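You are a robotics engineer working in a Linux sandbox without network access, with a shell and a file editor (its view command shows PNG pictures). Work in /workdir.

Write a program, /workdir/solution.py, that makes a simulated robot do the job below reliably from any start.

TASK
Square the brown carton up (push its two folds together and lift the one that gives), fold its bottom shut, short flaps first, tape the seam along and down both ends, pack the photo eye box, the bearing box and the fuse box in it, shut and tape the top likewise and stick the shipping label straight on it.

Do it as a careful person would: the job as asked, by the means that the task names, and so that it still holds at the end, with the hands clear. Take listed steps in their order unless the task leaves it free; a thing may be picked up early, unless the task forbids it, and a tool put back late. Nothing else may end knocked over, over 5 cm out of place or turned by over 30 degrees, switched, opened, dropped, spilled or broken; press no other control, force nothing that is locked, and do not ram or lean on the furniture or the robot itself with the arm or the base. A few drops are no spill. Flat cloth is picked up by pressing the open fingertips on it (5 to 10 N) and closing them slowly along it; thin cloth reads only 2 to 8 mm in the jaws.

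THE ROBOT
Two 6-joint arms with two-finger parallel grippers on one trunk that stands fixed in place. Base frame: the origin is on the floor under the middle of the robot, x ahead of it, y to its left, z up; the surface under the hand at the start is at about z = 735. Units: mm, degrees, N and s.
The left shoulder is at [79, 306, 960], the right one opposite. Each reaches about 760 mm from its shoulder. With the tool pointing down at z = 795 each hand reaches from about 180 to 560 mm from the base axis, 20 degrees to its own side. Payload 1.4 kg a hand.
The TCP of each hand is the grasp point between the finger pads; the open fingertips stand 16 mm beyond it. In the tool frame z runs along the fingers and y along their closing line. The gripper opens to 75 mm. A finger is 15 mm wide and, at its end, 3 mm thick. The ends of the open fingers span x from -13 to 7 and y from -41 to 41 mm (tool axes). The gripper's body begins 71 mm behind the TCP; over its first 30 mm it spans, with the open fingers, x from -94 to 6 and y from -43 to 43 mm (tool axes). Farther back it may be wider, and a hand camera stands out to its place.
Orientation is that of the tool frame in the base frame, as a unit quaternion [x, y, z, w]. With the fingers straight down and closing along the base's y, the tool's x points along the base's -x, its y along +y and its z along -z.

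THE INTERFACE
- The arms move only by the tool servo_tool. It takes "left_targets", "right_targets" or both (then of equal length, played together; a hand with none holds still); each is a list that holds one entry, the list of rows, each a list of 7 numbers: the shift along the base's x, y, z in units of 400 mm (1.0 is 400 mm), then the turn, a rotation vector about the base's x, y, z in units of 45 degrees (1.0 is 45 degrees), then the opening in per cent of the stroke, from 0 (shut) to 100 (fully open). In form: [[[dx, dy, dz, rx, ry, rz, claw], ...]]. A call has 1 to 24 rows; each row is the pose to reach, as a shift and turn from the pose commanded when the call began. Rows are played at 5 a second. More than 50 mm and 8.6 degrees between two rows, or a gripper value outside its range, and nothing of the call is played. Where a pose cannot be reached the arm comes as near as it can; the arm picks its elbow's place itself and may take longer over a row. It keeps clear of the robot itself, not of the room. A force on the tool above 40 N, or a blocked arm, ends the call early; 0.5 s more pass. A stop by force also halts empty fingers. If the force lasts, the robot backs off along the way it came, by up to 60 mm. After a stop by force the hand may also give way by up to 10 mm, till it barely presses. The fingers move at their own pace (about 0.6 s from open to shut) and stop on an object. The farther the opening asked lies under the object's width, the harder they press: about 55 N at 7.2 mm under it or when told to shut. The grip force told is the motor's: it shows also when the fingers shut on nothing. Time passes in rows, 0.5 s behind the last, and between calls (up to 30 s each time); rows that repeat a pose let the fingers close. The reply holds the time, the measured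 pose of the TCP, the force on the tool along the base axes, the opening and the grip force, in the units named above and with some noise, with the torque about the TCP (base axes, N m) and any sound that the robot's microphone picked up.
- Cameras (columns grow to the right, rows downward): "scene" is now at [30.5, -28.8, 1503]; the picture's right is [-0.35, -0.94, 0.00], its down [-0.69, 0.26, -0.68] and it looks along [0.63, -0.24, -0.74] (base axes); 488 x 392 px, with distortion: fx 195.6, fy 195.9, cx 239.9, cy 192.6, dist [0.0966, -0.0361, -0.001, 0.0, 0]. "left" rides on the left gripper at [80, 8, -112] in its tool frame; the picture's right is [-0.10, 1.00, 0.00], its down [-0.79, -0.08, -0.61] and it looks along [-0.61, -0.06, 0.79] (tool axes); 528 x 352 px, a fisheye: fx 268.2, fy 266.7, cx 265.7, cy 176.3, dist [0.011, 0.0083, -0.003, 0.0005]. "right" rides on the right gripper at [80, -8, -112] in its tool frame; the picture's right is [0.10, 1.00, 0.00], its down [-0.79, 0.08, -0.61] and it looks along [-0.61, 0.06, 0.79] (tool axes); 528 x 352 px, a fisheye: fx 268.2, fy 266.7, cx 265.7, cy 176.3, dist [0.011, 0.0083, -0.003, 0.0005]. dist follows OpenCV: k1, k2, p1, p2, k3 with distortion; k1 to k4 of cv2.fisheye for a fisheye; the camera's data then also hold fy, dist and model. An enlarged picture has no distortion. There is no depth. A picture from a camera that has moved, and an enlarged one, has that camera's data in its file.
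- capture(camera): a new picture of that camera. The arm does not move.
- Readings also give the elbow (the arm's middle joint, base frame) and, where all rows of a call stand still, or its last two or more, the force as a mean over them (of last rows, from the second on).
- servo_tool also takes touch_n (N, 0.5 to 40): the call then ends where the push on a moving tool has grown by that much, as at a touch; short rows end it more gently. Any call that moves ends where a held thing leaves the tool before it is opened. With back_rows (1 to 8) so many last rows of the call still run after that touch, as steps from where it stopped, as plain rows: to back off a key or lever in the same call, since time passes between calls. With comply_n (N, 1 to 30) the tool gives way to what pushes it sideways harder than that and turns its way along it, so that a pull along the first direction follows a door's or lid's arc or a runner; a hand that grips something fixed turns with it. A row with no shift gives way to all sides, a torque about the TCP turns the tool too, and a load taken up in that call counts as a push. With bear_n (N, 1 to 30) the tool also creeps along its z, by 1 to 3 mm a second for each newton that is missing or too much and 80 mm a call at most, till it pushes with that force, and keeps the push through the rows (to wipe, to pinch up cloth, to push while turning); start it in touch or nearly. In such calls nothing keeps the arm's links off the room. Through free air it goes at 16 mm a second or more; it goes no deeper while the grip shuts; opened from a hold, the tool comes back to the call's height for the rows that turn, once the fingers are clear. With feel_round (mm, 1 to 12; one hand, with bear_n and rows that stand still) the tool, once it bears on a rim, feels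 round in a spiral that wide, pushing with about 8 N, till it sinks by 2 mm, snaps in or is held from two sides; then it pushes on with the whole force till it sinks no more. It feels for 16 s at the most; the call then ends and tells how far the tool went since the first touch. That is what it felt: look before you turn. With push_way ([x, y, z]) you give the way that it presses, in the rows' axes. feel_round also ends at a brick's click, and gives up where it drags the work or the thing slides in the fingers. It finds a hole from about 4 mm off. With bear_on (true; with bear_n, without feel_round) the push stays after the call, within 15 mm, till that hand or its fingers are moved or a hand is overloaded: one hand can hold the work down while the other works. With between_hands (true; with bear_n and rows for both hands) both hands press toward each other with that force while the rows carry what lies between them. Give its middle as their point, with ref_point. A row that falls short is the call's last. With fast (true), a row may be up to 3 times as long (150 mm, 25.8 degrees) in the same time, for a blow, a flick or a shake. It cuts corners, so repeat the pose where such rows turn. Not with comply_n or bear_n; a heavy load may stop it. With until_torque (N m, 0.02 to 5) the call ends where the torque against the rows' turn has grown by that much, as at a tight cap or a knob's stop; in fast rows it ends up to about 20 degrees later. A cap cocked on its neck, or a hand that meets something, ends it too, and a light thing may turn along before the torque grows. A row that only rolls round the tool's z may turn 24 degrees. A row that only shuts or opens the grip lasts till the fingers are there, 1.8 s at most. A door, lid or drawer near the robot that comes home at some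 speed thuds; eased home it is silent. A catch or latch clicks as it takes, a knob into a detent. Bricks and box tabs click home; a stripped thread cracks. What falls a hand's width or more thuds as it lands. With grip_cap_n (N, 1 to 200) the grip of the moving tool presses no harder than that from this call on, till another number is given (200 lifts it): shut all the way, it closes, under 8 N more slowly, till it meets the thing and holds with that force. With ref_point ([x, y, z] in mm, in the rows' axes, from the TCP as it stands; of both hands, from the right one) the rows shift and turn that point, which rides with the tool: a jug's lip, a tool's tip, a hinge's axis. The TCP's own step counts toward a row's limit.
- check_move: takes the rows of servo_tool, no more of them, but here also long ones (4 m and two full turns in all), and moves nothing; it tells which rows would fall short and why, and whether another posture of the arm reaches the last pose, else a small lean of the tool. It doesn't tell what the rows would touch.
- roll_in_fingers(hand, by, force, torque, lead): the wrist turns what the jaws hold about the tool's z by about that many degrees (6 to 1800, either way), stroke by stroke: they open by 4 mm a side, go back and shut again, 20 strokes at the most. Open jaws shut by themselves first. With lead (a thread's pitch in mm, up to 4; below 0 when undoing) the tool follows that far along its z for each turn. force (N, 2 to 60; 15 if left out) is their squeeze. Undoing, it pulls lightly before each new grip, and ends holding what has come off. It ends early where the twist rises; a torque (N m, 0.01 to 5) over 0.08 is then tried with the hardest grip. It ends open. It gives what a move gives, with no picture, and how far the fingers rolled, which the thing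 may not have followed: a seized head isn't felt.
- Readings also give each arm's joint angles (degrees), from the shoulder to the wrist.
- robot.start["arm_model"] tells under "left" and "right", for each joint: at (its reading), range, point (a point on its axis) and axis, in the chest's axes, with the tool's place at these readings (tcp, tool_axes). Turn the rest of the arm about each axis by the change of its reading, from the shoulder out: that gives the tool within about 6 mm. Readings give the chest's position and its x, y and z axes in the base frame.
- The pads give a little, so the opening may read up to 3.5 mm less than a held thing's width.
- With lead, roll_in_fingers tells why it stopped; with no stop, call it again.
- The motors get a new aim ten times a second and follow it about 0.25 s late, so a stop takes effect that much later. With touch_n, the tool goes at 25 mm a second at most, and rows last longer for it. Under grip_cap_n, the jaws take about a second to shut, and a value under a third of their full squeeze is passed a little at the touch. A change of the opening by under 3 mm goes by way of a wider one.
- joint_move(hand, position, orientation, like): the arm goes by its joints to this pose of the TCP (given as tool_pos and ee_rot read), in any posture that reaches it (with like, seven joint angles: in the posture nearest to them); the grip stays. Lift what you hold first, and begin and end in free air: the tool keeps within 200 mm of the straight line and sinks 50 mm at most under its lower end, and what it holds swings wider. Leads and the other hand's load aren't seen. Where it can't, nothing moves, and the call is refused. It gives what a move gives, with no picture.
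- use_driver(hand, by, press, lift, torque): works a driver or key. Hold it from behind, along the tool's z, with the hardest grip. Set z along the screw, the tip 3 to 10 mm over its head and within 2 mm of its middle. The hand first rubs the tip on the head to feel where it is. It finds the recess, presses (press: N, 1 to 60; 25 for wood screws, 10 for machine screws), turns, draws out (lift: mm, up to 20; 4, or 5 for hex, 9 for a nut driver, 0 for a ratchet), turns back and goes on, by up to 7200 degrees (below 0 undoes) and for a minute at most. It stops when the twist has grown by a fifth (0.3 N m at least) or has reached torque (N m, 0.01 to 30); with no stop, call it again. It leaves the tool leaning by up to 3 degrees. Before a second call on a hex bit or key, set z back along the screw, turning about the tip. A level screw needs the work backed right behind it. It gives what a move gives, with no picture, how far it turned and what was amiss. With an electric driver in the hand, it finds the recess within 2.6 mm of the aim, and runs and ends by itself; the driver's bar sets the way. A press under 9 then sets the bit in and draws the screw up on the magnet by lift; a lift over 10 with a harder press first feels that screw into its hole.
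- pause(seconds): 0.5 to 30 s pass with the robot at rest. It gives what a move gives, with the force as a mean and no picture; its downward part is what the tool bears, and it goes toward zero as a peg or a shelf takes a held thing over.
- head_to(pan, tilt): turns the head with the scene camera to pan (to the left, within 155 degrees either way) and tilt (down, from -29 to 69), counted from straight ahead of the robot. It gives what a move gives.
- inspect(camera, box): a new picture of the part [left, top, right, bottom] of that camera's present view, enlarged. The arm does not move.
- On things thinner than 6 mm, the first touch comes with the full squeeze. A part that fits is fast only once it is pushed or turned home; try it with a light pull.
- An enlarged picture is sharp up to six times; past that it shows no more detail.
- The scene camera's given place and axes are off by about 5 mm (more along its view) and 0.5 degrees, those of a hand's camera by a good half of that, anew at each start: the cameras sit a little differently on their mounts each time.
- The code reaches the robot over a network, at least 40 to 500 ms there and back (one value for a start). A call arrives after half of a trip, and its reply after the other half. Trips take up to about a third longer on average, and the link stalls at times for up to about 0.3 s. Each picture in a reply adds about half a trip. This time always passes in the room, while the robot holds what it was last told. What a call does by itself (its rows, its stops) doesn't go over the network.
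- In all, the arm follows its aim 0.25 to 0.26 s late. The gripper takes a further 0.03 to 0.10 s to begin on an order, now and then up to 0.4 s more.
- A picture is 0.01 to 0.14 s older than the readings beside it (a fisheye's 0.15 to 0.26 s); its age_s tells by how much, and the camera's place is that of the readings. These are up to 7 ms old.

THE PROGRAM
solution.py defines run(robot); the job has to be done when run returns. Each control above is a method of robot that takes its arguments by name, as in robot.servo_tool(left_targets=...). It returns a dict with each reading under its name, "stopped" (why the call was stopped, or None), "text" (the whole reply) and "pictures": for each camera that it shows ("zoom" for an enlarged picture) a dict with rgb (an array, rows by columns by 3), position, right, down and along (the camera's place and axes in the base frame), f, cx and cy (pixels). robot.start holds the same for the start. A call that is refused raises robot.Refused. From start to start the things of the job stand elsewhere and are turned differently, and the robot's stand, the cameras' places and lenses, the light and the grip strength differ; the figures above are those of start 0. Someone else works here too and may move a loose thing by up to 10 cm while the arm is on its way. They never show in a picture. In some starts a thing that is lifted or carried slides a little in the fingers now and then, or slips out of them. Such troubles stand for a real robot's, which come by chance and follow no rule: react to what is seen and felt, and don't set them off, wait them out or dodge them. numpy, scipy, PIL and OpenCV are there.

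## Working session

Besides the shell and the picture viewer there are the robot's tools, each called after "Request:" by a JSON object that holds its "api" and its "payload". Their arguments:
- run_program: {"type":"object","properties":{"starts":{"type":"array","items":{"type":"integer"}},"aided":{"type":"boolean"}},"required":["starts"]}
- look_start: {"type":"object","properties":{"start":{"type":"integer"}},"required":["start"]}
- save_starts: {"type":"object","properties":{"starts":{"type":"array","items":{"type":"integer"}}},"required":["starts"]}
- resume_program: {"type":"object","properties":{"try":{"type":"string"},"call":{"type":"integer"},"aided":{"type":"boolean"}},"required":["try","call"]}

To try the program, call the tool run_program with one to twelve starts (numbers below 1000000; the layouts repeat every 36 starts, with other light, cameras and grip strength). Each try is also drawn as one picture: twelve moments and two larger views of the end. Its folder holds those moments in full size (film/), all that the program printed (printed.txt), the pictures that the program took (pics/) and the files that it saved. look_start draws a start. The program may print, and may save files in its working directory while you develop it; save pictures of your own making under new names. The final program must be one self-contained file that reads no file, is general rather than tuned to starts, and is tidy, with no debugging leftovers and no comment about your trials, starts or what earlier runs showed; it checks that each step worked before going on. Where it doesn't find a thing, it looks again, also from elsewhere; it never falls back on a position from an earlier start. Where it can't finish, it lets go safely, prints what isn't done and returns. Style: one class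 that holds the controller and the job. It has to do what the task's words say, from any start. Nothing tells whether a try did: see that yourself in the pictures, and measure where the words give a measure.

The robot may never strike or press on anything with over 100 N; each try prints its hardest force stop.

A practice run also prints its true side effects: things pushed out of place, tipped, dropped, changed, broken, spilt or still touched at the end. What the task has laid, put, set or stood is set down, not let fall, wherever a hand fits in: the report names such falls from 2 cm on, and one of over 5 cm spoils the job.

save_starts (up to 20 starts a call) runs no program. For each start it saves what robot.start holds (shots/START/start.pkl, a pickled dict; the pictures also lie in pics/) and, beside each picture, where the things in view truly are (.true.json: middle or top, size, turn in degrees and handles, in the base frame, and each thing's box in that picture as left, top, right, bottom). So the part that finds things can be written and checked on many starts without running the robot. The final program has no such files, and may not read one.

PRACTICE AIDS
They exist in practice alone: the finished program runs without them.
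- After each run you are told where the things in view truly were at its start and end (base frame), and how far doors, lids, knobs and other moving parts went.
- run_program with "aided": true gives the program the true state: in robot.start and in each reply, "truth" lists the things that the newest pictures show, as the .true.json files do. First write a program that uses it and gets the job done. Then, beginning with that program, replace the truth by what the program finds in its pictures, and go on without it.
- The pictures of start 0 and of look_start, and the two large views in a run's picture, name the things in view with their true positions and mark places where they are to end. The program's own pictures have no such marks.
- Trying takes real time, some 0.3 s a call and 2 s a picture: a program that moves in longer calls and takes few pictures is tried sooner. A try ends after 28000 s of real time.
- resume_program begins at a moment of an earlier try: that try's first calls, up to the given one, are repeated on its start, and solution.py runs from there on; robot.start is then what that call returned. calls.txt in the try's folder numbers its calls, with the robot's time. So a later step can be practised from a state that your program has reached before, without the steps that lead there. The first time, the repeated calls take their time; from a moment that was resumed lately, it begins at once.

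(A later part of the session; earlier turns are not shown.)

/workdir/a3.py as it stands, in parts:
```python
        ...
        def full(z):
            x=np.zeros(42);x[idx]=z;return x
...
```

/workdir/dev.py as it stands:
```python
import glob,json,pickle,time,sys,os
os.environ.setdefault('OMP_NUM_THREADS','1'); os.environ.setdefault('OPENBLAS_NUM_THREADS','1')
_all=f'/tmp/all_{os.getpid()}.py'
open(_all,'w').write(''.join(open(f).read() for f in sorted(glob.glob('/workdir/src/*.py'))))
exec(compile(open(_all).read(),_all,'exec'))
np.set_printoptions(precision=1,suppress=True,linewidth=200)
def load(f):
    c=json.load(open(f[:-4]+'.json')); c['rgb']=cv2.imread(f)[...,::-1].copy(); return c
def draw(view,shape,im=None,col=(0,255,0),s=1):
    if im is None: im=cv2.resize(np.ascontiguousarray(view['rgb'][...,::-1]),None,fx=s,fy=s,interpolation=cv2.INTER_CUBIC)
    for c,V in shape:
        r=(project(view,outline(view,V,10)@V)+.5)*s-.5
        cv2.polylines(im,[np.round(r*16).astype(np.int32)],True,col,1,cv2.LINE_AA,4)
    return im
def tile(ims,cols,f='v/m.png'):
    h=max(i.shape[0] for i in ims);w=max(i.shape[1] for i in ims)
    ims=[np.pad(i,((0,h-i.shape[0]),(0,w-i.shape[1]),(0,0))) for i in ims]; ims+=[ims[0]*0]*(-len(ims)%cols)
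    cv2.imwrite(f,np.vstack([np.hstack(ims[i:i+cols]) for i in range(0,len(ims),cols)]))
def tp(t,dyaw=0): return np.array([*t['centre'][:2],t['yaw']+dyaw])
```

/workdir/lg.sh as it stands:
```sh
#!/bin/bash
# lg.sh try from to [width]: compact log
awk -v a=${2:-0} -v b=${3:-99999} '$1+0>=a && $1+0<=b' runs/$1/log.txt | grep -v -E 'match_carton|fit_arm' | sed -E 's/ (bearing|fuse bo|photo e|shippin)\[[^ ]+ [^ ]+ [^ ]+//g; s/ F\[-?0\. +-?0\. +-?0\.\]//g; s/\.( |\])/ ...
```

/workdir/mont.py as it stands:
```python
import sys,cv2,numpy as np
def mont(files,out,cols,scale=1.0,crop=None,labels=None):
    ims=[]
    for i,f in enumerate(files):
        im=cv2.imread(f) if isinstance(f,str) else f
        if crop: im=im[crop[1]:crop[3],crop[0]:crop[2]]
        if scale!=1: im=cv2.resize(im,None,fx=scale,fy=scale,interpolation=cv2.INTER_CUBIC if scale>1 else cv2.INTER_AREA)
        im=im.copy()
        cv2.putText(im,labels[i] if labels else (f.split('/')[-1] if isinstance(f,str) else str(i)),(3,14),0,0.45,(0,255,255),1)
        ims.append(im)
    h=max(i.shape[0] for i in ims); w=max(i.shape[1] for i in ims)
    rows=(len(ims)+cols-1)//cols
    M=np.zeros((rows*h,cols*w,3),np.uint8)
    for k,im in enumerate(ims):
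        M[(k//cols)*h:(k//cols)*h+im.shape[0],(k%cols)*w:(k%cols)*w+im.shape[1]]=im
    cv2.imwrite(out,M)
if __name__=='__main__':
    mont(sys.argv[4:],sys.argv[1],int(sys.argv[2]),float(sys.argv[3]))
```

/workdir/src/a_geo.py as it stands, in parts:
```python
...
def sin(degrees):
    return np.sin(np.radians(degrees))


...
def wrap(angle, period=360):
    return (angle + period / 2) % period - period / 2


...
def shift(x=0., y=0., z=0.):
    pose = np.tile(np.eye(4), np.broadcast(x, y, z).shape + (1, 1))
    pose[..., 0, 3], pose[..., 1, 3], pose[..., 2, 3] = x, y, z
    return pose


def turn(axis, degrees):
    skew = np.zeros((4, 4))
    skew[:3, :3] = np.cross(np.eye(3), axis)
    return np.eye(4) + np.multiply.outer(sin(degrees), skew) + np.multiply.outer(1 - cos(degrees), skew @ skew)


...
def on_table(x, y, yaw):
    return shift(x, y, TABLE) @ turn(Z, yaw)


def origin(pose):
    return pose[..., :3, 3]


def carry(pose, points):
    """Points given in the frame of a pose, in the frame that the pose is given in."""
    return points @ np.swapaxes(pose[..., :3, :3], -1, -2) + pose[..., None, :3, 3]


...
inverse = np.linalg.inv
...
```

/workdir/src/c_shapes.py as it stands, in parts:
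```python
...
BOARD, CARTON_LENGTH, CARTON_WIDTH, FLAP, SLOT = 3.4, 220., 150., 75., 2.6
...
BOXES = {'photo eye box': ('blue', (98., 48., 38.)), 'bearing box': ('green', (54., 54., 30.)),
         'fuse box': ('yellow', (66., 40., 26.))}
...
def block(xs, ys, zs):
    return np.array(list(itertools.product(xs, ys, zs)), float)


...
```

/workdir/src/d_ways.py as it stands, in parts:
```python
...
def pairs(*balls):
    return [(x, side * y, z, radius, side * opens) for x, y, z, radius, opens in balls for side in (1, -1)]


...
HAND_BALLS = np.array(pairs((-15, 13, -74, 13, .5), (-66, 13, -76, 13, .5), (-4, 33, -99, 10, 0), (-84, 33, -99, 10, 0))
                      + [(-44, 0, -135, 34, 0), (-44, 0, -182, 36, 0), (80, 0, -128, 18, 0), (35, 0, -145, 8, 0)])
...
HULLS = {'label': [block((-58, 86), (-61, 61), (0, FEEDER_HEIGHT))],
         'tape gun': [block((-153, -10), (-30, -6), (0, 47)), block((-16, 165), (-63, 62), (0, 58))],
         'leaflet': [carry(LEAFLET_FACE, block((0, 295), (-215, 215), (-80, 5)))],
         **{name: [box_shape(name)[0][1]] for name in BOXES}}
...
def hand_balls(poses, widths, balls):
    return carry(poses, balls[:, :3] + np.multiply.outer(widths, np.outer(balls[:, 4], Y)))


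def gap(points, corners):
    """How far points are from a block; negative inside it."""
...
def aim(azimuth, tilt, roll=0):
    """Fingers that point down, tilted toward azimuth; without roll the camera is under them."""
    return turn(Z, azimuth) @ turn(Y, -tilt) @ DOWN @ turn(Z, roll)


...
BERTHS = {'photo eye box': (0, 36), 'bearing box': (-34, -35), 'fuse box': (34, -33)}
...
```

View /workdir/v/m.png

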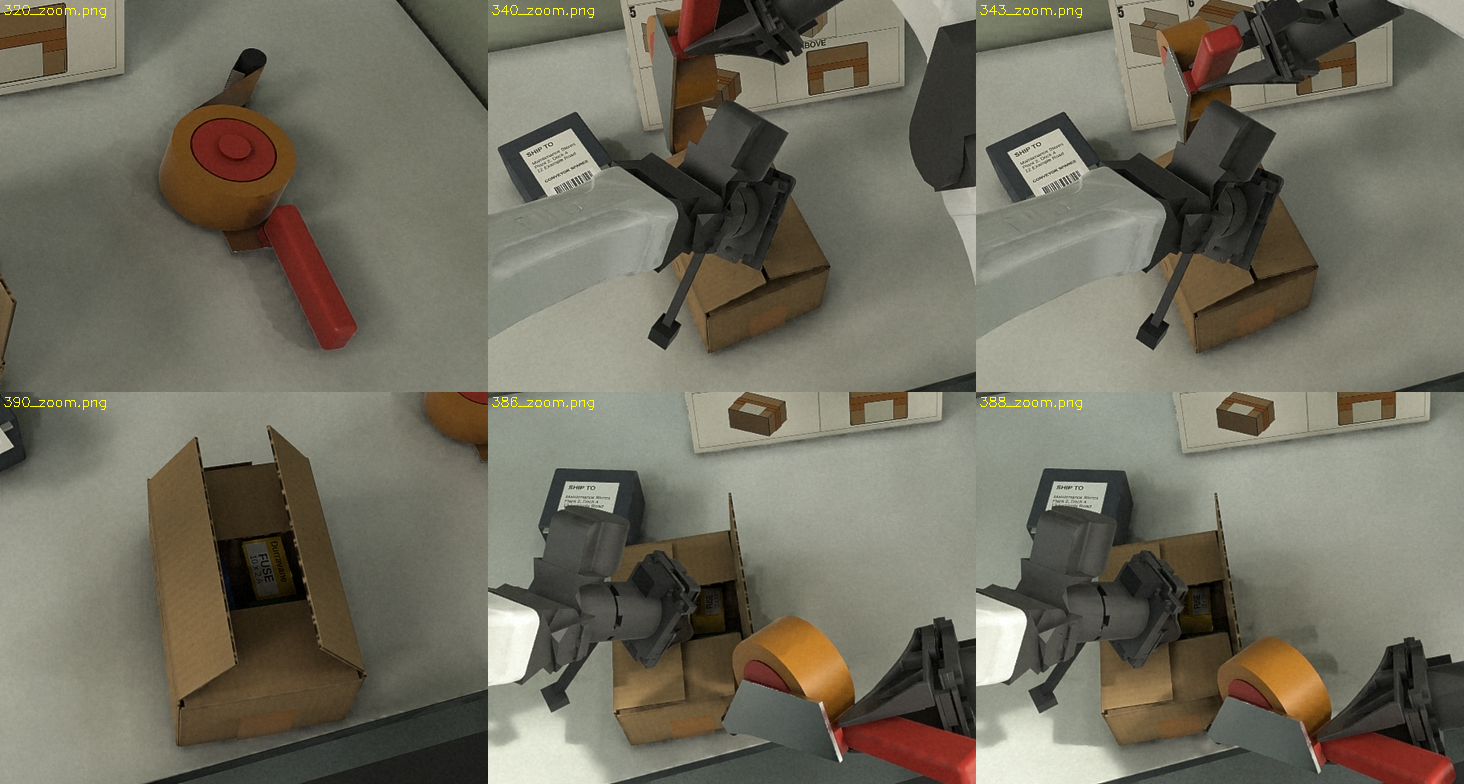

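```bash
cd /workdir; grep -E 'roll:' runs/039_start22/log.txt | sed -n '9,12p' | cut -c1-420; grep -E 'roll:' runs/039_start12/log.txt | sed -n '9,10p' | cut -c1-420; python - <<'E'
import pickle,json,glob
t=json.load(open(sorted(glob.glob('/workdir/shots/22/pics/*scene*.true.json'))[0]))
for x in (t if isinstance(t,list) else t.get('things',t)):
    if 'carton' in x['name'] and 'leaflet' not in x['name']: print(json.dumps(x)[:500])
E
python3 - <<'E'
import cv2
a=cv2.imread('/workdir/runs/039_start22/pics/343_zoom.png')[180:380,170:360]; b=cv2.imread('/workdir/runs/039_start22/pics/350_zoom.png')
import numpy as np
b=b[100:300,150:340]
cv2.imwrite('/workdir/v/m.png',cv2.resize(np.hstack([a,b]),None,fx=4,fy=4,interpolation=cv2.INTER_CUBIC))
E
```

```text
 297  723   55 roll: roller [ 65.   0. 123.] e[ 59. -30. -16.] turn [ -7. -10.   0.] Bw=92 bbf=90 bearing[433, -170, 756]y-81t6 brown c[442, -57, 787]y7t90 btf=78 fbf=90 ftf=74 fuse bo[494, -161, 755]y-171t4 lbf=90 ltf=91 lw=88 photo e[447, -100, 761]y-171t0 shippin[603, 56, 810]y-71t0
 302  738   55 roll: roller [-133.   -0.  109.] e[ 1. -2.  1.] turn [-0. -0. -0.] bbf=90 bearing[332, -188, 756]y-81t6 brown c[339, -76, 787]y7t90 btf=36 fbf=90 ftf=31 fuse bo[393, -179, 755]y-170t0 lbf=90 ltf=91 photo e[344, -119, 761]y-170t0 rbf=90 rtf=90 rw=88 shippin[603, 56, 810]y-71t0
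 304  741   55 roll: roller [-125.   -0.   51.] e[ 42. -14.  31.] turn [ -3. -10.   1.] bbf=90 bearing[332, -188, 756]y-81t6 brown c[339, -76, 787]y7t90 btf=36 fbf=90 ftf=35 fuse bo[393, -179, 755]y-170t0 lbf=90 ltf=91 lw=88 photo e[344, -119, 761]y-170t0 rtf=90 rw=88 shippin[603, 56, 810]y-71t0
 306  743   55 roll: roller [-125.   -0.   51.] e[22. -7. 15.] turn [-1. -5.  0.] bearing[332, -188, 756]y-81t6 brown c[339, -76, 787]y7t90 btf=36 fbf=90 ftf=35 fuse bo[393, -179, 755]y-170t0 lbf=90 ltf=93 lw=88 photo e[344, -119, 761]y-170t0 rbf=90 rtf=90 rw=88 shippin[603, 56, 810]y-71t0
 330  914   62 roll: roller [ 65.   0. 123.] e[-35.  -8. -40.] turn [-2.  8. -1.] Bw=93 bbf=90 bearing[384, -78, 756]y103t5 brown c[416, -105, 787]y-168t90 btf=91 fbf=90 ftf=-7 fuse bo[444, -56, 768]y9t24 lbf=90 ltf=113 photo e[388, 0, 761]y-171t0 rtf=115 rw=87 shippin[624, 86, 810]y-107t0
 335  930   62 roll: roller [-133.    0.  109.] e[2. 1. 3.] turn [ 0. -0. -0.] Bw=93 bbf=90 bearing[393, -51, 756]y85t5 brown c[415, -87, 787]y174t90 btf=90 fbf=90 ftf=-1 fuse bo[457, -48, 768]y-9t24 lbf=90 ltf=91 photo e[420, 22, 761]y171t0 rtf=94 rw=87 shippin[624, 86, 810]y-107t0
{"name": "brown carton inside", "top": [378.0, -142.0, 813.0], "size": [208.0, 138.0], "yaw": -109.0}
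{"name": "brown carton front bottom flap", "centre": [336.0, -128.0, 737.0], "handles": [[320.0, -84.0, 737.0]], "moves": "turns", "axis": [0.32, 0.95, 0.0], "pivot": [373.0, -140.0, 737.0], "now": 0.0, "shut_open": [90.0, 0.0], "box": [230, 214, 295, 240]}
{"name": "brown carton left bottom flap", "centre": [351.0, -96.0, 743.0], "handles": [[315.0, -109.0, 744.0]], "moves": "turns", "axis": [-0.32, -0.95, 0.03], "pivot": [388.0, -108.0, 743.0], "now": 0.0, "shut_open": [90.0, 0.0], "box": [230, 204, 277, 232]}
{"name": "brown carton left wall", "centre": [432.0, -123.0, 743.0], "moves": "turns", "axis": [-0.95, 0.32, 0.0], "pivot": [408.0, -194.0, 744.0], "now": 2.0, "shut_open": [90.0, 0.0], "box": [234, 182, 281, 212]}
{"name": "brown carton back bottom flap", "centre": [289.0, -270.0, 746.0], "handles": [[249.0, -294.0, 746.0]], "moves": "turns", "axis": [-0.32, -0.95, 0.0], "pivot": [325.0, -282.0, 746.0], "now": 0.0, "shut_open": [90.0, 0.0], "box": [275, 213, 345, 249]}
{"name": "brown carton back wall", "centre": [373.0, -298.0, 746.0], "moves": "turns", "axis": [-0.95, 0.32, 0.0], "pivot": [338.0, -402.0, 744.0], "now": 178.0, "shut_open": [90.0, 0.0], "box": [277, 187, 347, 226]}
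{"name": "brown carton front top flap", "centre": [505.0, -184.0, 737.0], "handles": [[533.0, -194.0, 737.0]], "moves": "turns", "axis": [-0.32, -0.95, 0.0], "pivot": [469.0, -172.0, 737.0], "now": 0.0, "shut_open": [90.0, 0.0], "box": [245, 165, 285, 188]}
{"name": "brown carton left top flap", "centre": [512.0, -150.0, 743.0], "handles": [[541.0, -159.0, 743.0]], "moves": "turns", "axis": [0.32, 0.95, -0.03], "pivot": [476.0, -137.0, 743.0], "now": 0.0, "shut_open": [90.0, 0.0], "box": [241, 166, 283, 188]}
{"name": "brown carton back top flap", "centre": [457.0, -326.0, 746.0], "handles": [[485.0, -336.0, 746.0]], "moves": "turns", "axis": [0.32, 0.95, 0.0], "pivot": [421.0, -314.0, 746.0], "now": 0.0, "shut_open": [90.0, 0.0], "box": [283, 170, 345, 199]}
```

View /workdir/v/m.png

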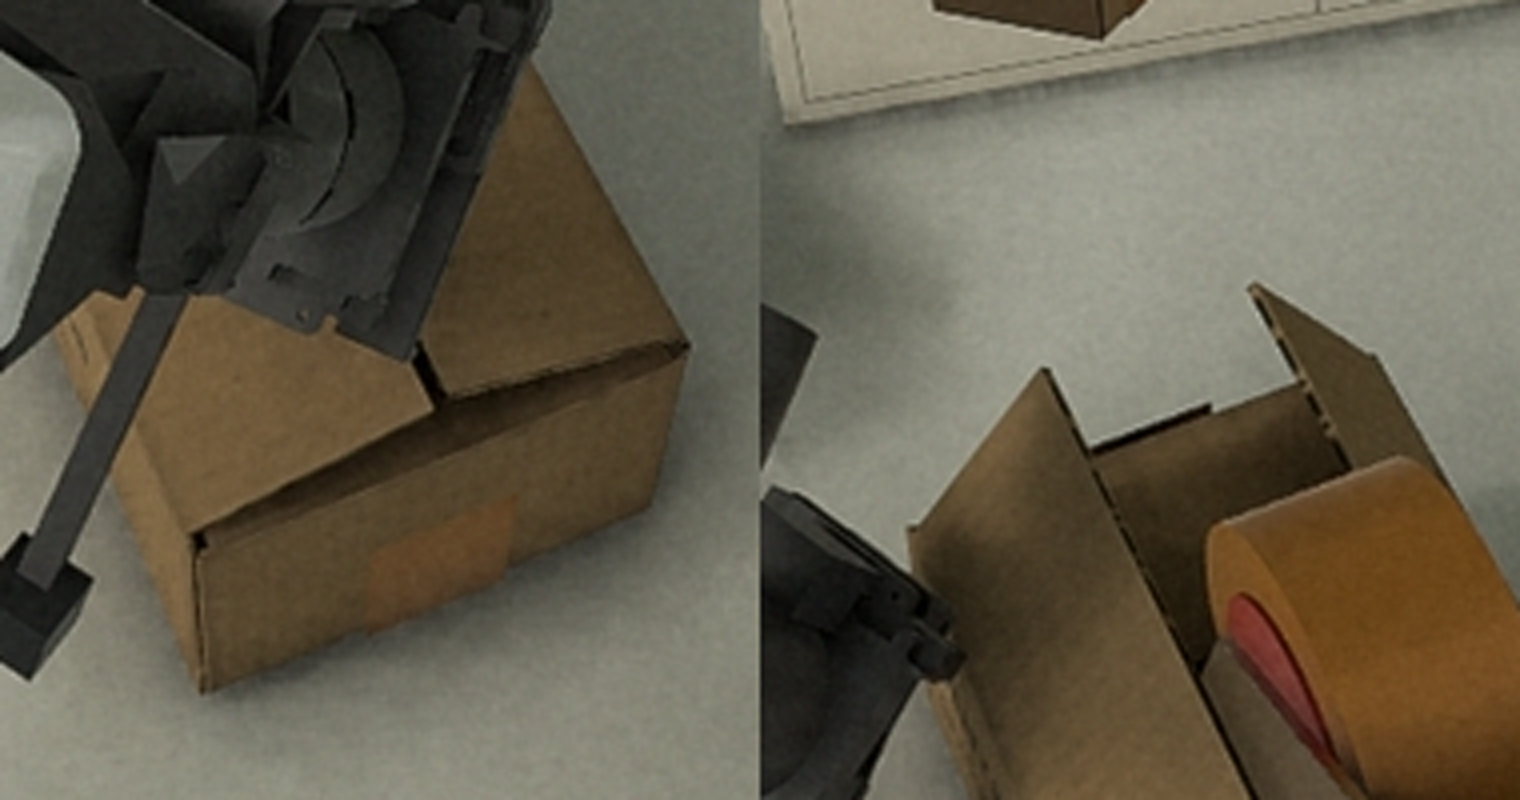

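```bash
cd /workdir; for s in 28 25 30; do echo == $s; a=$(grep '==== 12' runs/039_start$s/log.txt | head -1 | awk '{print $1}'); ./lg.sh 039_start$s $a 9999 220 | grep -E 'heard|roll:|let_go' | sed -E 's/ (Bw|bbf|brown|btf).*//' | head -22; done; echo; for s in 28 25 30 3 12 22; do a=$(grep '==== 6' runs/039_start$s/log.txt | head -1 | awk '{print $1}'); ./lg.sh 039_start$s 0 $a 220 | grep -E 'heard' | cut -d' ' -f6- | tr '\n' '|'; echo; done; grep -h -o 'Heard[^.]*\.\|heard.*' runs/039_start28/printed.txt | head -3
```

```text
== 28
 357 816 59 heard rip, snap, rip, snap, rip
 358 816 59 roll: roller [125 -0 95] e[3 5 8] turn [1 -1 1]
 359 820 59 heard rip, rip
 360 820 59 roll: roller [65 0 123] e[1 -3 -5] turn [-1 0 0]
 363 833 59 heard rip, rip, rip, rip
 365 835 59 roll: roller [-133 0 109] e[-6 5 1] turn [1 1 1]
 366 839 59 heard rip, snap, rip
 367 839 59 roll: roller [-125 0 51] e[-5 7 2] turn [2 1 -0]
 369 840 59 roll: roller [-125 0 51] e[-5 6 -1] turn [2 1 -0]
 370 841 59 heard snap
 371 841 59 roll: roller [-125 0 51] e[-6 4 -2] turn [1 1 -0]
 379 862 59 let_go RuntimeError: the tape was not cut at the end of its way
 386 877 60 let_go RuntimeError: the flap is not in the fingers
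 393 893 62 let_go RuntimeError: the flap is not in the fingers
== 25
 350 838 64 heard rip, snap, rip
 351 838 64 roll: roller [125 0 95] e[4 3 1] turn [1 -1 0]
 352 844 64 heard rip, rip
 353 844 64 roll: roller [65 0 123] e[8 -3 -4] turn [-1 -1 0]
 356 856 64 heard rip, rip, rip, rip
 358 858 64 roll: roller [-133 0 109] e[-0 3 3] turn [0 -0 0]
 359 862 64 heard rip, snap, rip
 360 862 64 roll: roller [-125 0 51] e[-3 -1 0] turn [0 1 -0]
 362 863 64 roll: roller [-125 0 51] e[-2 -1 0] turn [0 0 0]
 363 865 64 heard snap
 364 865 64 roll: roller [-125 0 51] e[-3 -0 1] turn [0 0 -0]
 372 886 64 let_go RuntimeError: the tape was not cut at the end of its way
 379 901 66 let_go RuntimeError: the flap is not in the fingers
 386 916 67 let_go RuntimeError: the flap is not in the fingers
== 30
 346 942 70 heard rip, rip
 347 942 70 roll: roller [125 -0 95] e[2 4 2] turn [1 -1 0]
 348 948 70 heard rip, rip
 349 948 70 roll: roller [65 0 123] e[1 -5 -9] turn [-2 0 -0]
 352 961 70 heard rip, rip, rip, rip
 354 964 70 roll: roller [-133 0 109] e[2 1 4] turn [0 -1 0]
 355 968 70 heard rip, rip
 356 968 70 roll: roller [-125 0 51] e[1 -1 1] turn [-0 -0 -0]
 358 970 70 roll: roller [-125 0 51] e[1 -2 2] turn [-0 -0 -0]
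 359 972 70 heard snap
 360 972 70 roll: roller [-125 0 51] e[1 0 0] turn [0 -1 0]
 387 1065 94 let_go RuntimeError: a pose was out of reach
 390 1069 94 let_go RuntimeError: a pose was out of reach

rip|rip, rip|rip, rip, rip, rip|rip|snap|
rip|rip, rip|rip, rip, rip, rip|rip, rip|snap|
rip|rip, rip|rip, rip, rip, rip|rip, rip|snap|
rip|rip, rip|rip, rip, rip, rip|rip, rip|snap|
rip|rip, rip|rip, rip, rip, rip|rip, rip|snap|
rip|rip, rip|rip, rip, rip, rip|rip, rip|snap|
```

```bash
cd /workdir; python3 - <<'E'
import cv2,numpy as np,glob
ims=[]
for f in sorted(glob.glob('runs/039_start30/pics/0[01]*_zoom.png'))[:11]:
    ims.append(cv2.resize(cv2.imread(f),None,fx=.4,fy=.4))
print(len(ims))
E
ls v | head -50; ls pics | tail -3
```

```text
9
a.png
m.png
m2.png
```

```bash
cd /workdir; python3 - <<'E'
import cv2,numpy as np,glob,json
for f in sorted(glob.glob('runs/039_start30/pics/0[01]*_zoom.png')):
    c=json.load(open(f[:-4]+'.json')); print(f[-12:],np.round(c['along'],2),round(c['f']))
E
python3 mont.py v/m.png 3 1 runs/039_start28/pics/$(ls runs/039_start28/pics | grep zoom.png | tail -2 | head -1) runs/039_start25/pics/$(ls runs/039_start25/pics | grep zoom.png | tail -1) runs/039_start30/pics/448_zoom.png runs/039_start30/pics/{009,010,011,012,013,015}_zoom.png
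```

```text
006_zoom.png [ 0.54 -0.14 -0.83] 558
007_zoom.png [ 0.54 -0.14 -0.83] 541
008_zoom.png [ 0.54 -0.14 -0.83] 1279
009_zoom.png [ 0.54 -0.14 -0.83] 790
010_zoom.png [ 0.54 -0.14 -0.83] 1451
011_zoom.png [ 0.54 -0.14 -0.83] 1144
012_zoom.png [ 0.54 -0.14 -0.83] 1351
013_zoom.png [ 0.54 -0.14 -0.83] 1383
015_zoom.png [ 0.54 -0.14 -0.83] 929
```

View /workdir/v/m.png

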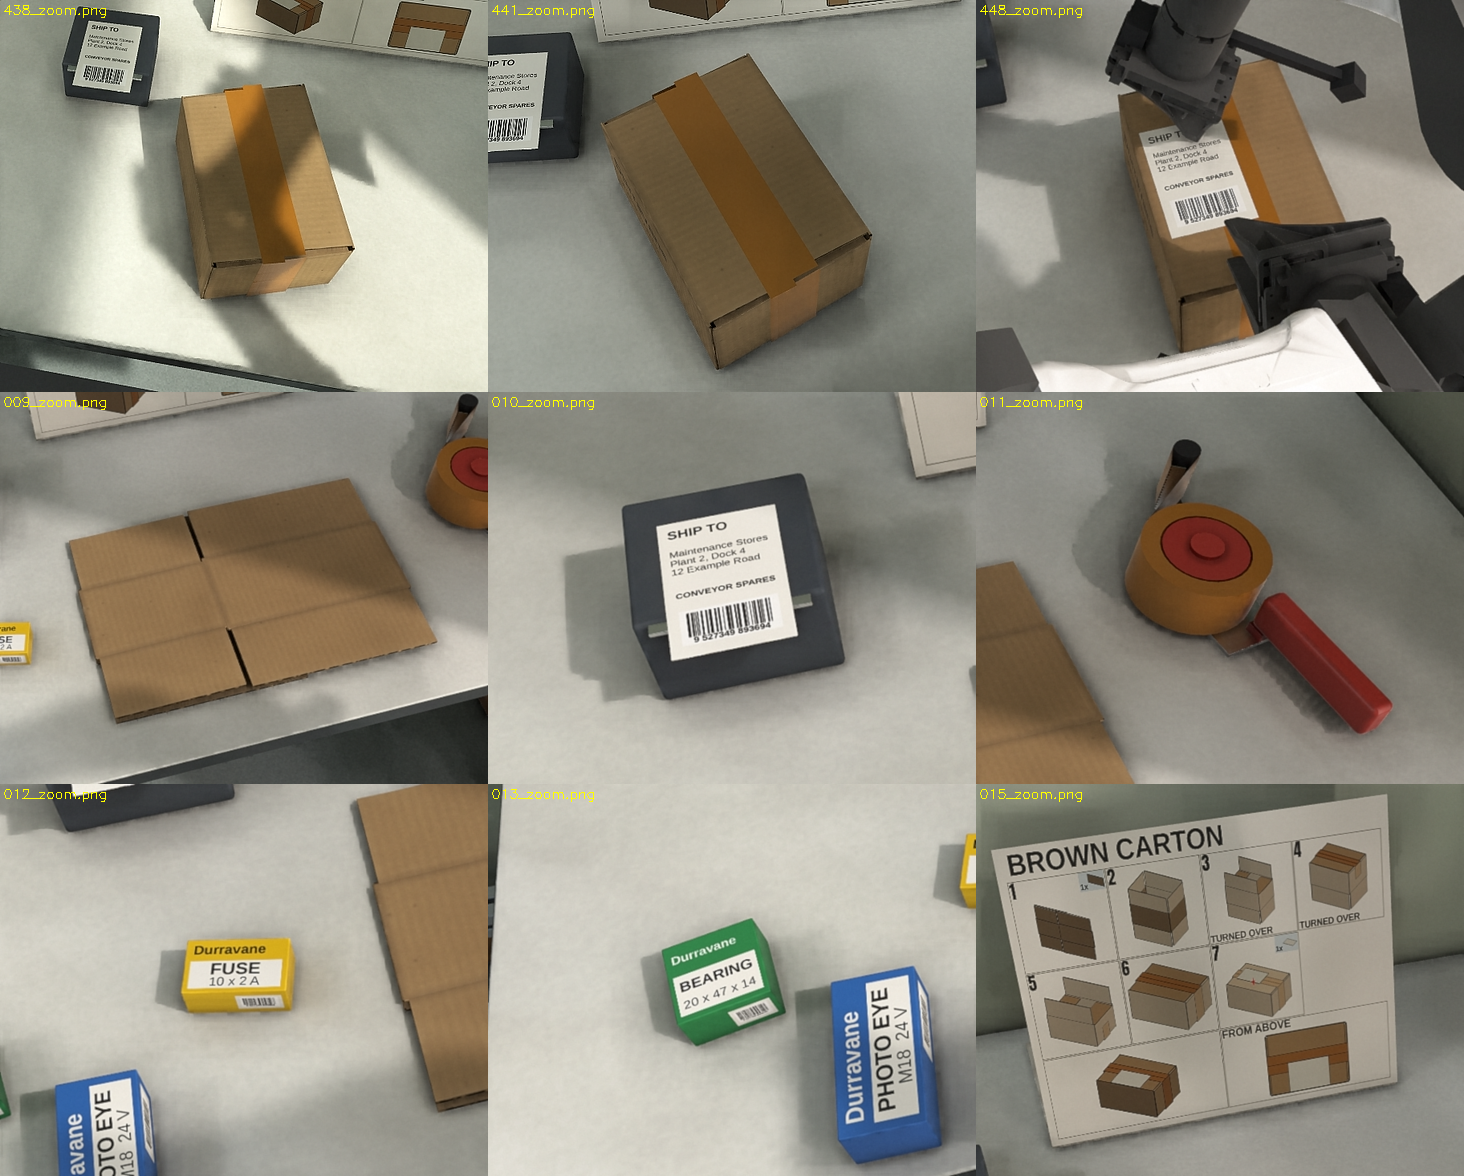

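```bash
cd /workdir; cat > p2.py <<'E'
from dev import *
LAY=pickle.load(open('layouts.pkl','rb'))
t=json.load(open(sorted(glob.glob('/workdir/shots/3/pics/*scene*.true.json'))[0]))
for x in (t if isinstance(t,list) else t.get('things',t)):
    if 'feeder' in x['name'] or 'label' in x['name'] or 'fuse' in x['name']: print(x)
for n,P in LAY.items():
    F=on_table(*P['label']); o=[]
    for b in BOXES:
        L,W,H=BOXES[b][1]
        pts=carry(inverse(F)@on_table(*P[b]),block(np.linspace(-L/2,L/2,9),np.linspace(-W/2,W/2,9),[10]))
        g=gap(pts,HULLS['label'][0]).min()
        if g<45: o.append(f"{b[:4]} gap {g:.0f} at {origin(inverse(F)@on_table(*P[b]))[:2].round()} yaw {wrap(P[b][2]-P['label'][2],180):.0f}")
    if o: print(n,*o,sep=' | ')
E
python p2.py; ls runs/039_start3/pics | grep -E 'zoom.png|left.png' | tail -12 | tr '\n' ' '
```

```text
{'name': 'fuse box', 'centre': [547.0, 15.0, 748.0], 'size': [66.0, 40.0, 26.0], 'yaw': 91.0, 'tilt': 0, 'foot_top_z': [735.0, 761.0], 'box': [178, 167, 194, 181]}
{'name': 'shipping label', 'centre': [638.0, -34.0, 810.0], 'size': [76.0, 114.0, 0.0], 'yaw': -92.0, 'tilt': 0, 'foot_top_z': [809.0, 811.0], 'box': [176, 133, 200, 158]}
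{'name': 'label feeder', 'centre': [664.0, -35.0, 772.0], 'size': [120.0, 118.0, 75.0], 'yaw': -92.0, 'tilt': 0, 'foot_top_z': [735.0, 810.0], 'box': [170, 128, 206, 164]}
0 | phot gap 32 at [-90. 115.] yaw 57
1 | fuse gap 41 at [ -57. -127.] yaw -22
3 | fuse gap 13 at [-93.  46.] yaw -87
7 | bear gap 32 at [-118.   -1.] yaw 88 | fuse gap 33 at [ -85. -126.] yaw 44
11 | bear gap 25 at [  24. -124.] yaw -41
12 | bear gap 6 at [-102.  -52.] yaw 44
15 | fuse gap 44 at [-131.   36.] yaw 71
16 | bear gap 12 at [ -12. -102.] yaw 85
17 | fuse gap 30 at [-105.   81.] yaw 80
18 | bear gap 12 at [-108.  -35.] yaw 49
19 | fuse gap 7 at [-93. -27.] yaw -75
23 | bear gap 32 at [ -29. -131.] yaw 57
24 | phot gap 31 at [-114.  -49.] yaw -86
26 | bear gap 21 at [-113.   26.] yaw 16
27 | phot gap -5 at [-108.  -34.] yaw 28 | fuse gap 33 at [-124.   72.] yaw -22
28 | phot gap 7 at [-93. -26.] yaw 85 | bear gap 16 at [-46. 114.] yaw 59
29 | phot gap 27 at [ -88. -103.] yaw -32 | fuse gap 16 at [-112.   11.] yaw -22
31 | fuse gap 44 at [-77. 131.] yaw -11
326_zoom.png 327_zoom.png 332_left.png 337_zoom.png 338_zoom.png 339_zoom.png 343_left.png 348_zoom.png 349_zoom.png 350_zoom.png 355_left.png 360_zoom.png 
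```

```bash
cd /workdir; cat > p3.py <<'E'
from dev import *
B=np.vstack([HAND_BALLS,pairs((-78,20,-135,16,0))])
walls=[block((110,400),(-400,400),(0,177)),block((-400,-110),(-400,400),(0,177)),block((-400,400),(75,400),(0,180.4)),block((-400,400),(-400,-75),(0,180.4))]
for name in BOXES:
  (x,y),(L,wide,H)=BERTHS[name],BOXES[name][1]
  for yaw in (0,180):
    for lean in (0,6,-6,12,-12,18,-18,24):
      best=[]
      for gx in (0,8,-8,16,-16):
        for side in (13,):
          g=shift(gx,0,H-14)@aim(0,lean)
          up=np.linspace(0,120,13)
          P=shift(x,y,2*BOARD+wide/2*sin(side)+up)@turn(X,np.sign(y)*side)@turn(Z,yaw)@g
          b=hand_balls(P,np.full(len(P),wide+8),B)
          m=[(gap(b,w)-B[:,3]).min() for w in walls]
          best.append((min(m[:2]),gx,np.round(m)))
      m=max(best,key=lambda t:t[0])
      if m[0]>3: print(name[:5],'yaw',yaw,'lean',lean,'gx',m[1],m[2])
E
python p3.py
```

```text
photo yaw 0 lean 0 gx 0 [16. 12.  8. 36.]
photo yaw 0 lean 6 gx 16 [11. 15.  8. 34.]
photo yaw 0 lean -6 gx -8 [10. 18.  7. 35.]
photo yaw 0 lean 12 gx 16 [22.  3.  8. 33.]
photo yaw 0 lean -12 gx -16 [ 6. 24.  5. 34.]
photo yaw 180 lean 0 gx 0 [12. 16.  8. 36.]
photo yaw 180 lean 6 gx 16 [15. 11.  8. 34.]
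photo yaw 180 lean -6 gx -8 [18. 10.  7. 35.]
photo yaw 180 lean 12 gx 16 [ 3. 22.  8. 33.]
photo yaw 180 lean -12 gx -16 [24.  6.  5. 34.]
beari yaw 0 lean -6 gx 16 [20.  8. 34.  3.]
beari yaw 0 lean -12 gx 8 [16. 14. 34.  1.]
beari yaw 0 lean -18 gx -8 [18. 13. 35. -1.]
beari yaw 180 lean 6 gx -16 [17.  9. 32.  5.]
beari yaw 180 lean 12 gx -8 [13. 12. 31.  5.]
beari yaw 180 lean 18 gx 0 [10. 17. 30.  5.]
beari yaw 180 lean 24 gx 16 [17. 14. 29.  4.]
fuse  yaw 0 lean 6 gx -16 [ 9. 17. 32. 13.]
fuse  yaw 0 lean 12 gx -8 [12. 13. 32. 13.]
fuse  yaw 0 lean 18 gx 0 [17. 10. 32. 13.]
fuse  yaw 0 lean 24 gx 16 [14. 17. 32. 12.]
fuse  yaw 180 lean -6 gx 16 [ 8. 20. 31. 11.]
fuse  yaw 180 lean -12 gx 8 [14. 16. 32.  9.]
fuse  yaw 180 lean -18 gx -8 [13. 18. 33.  7.]
```

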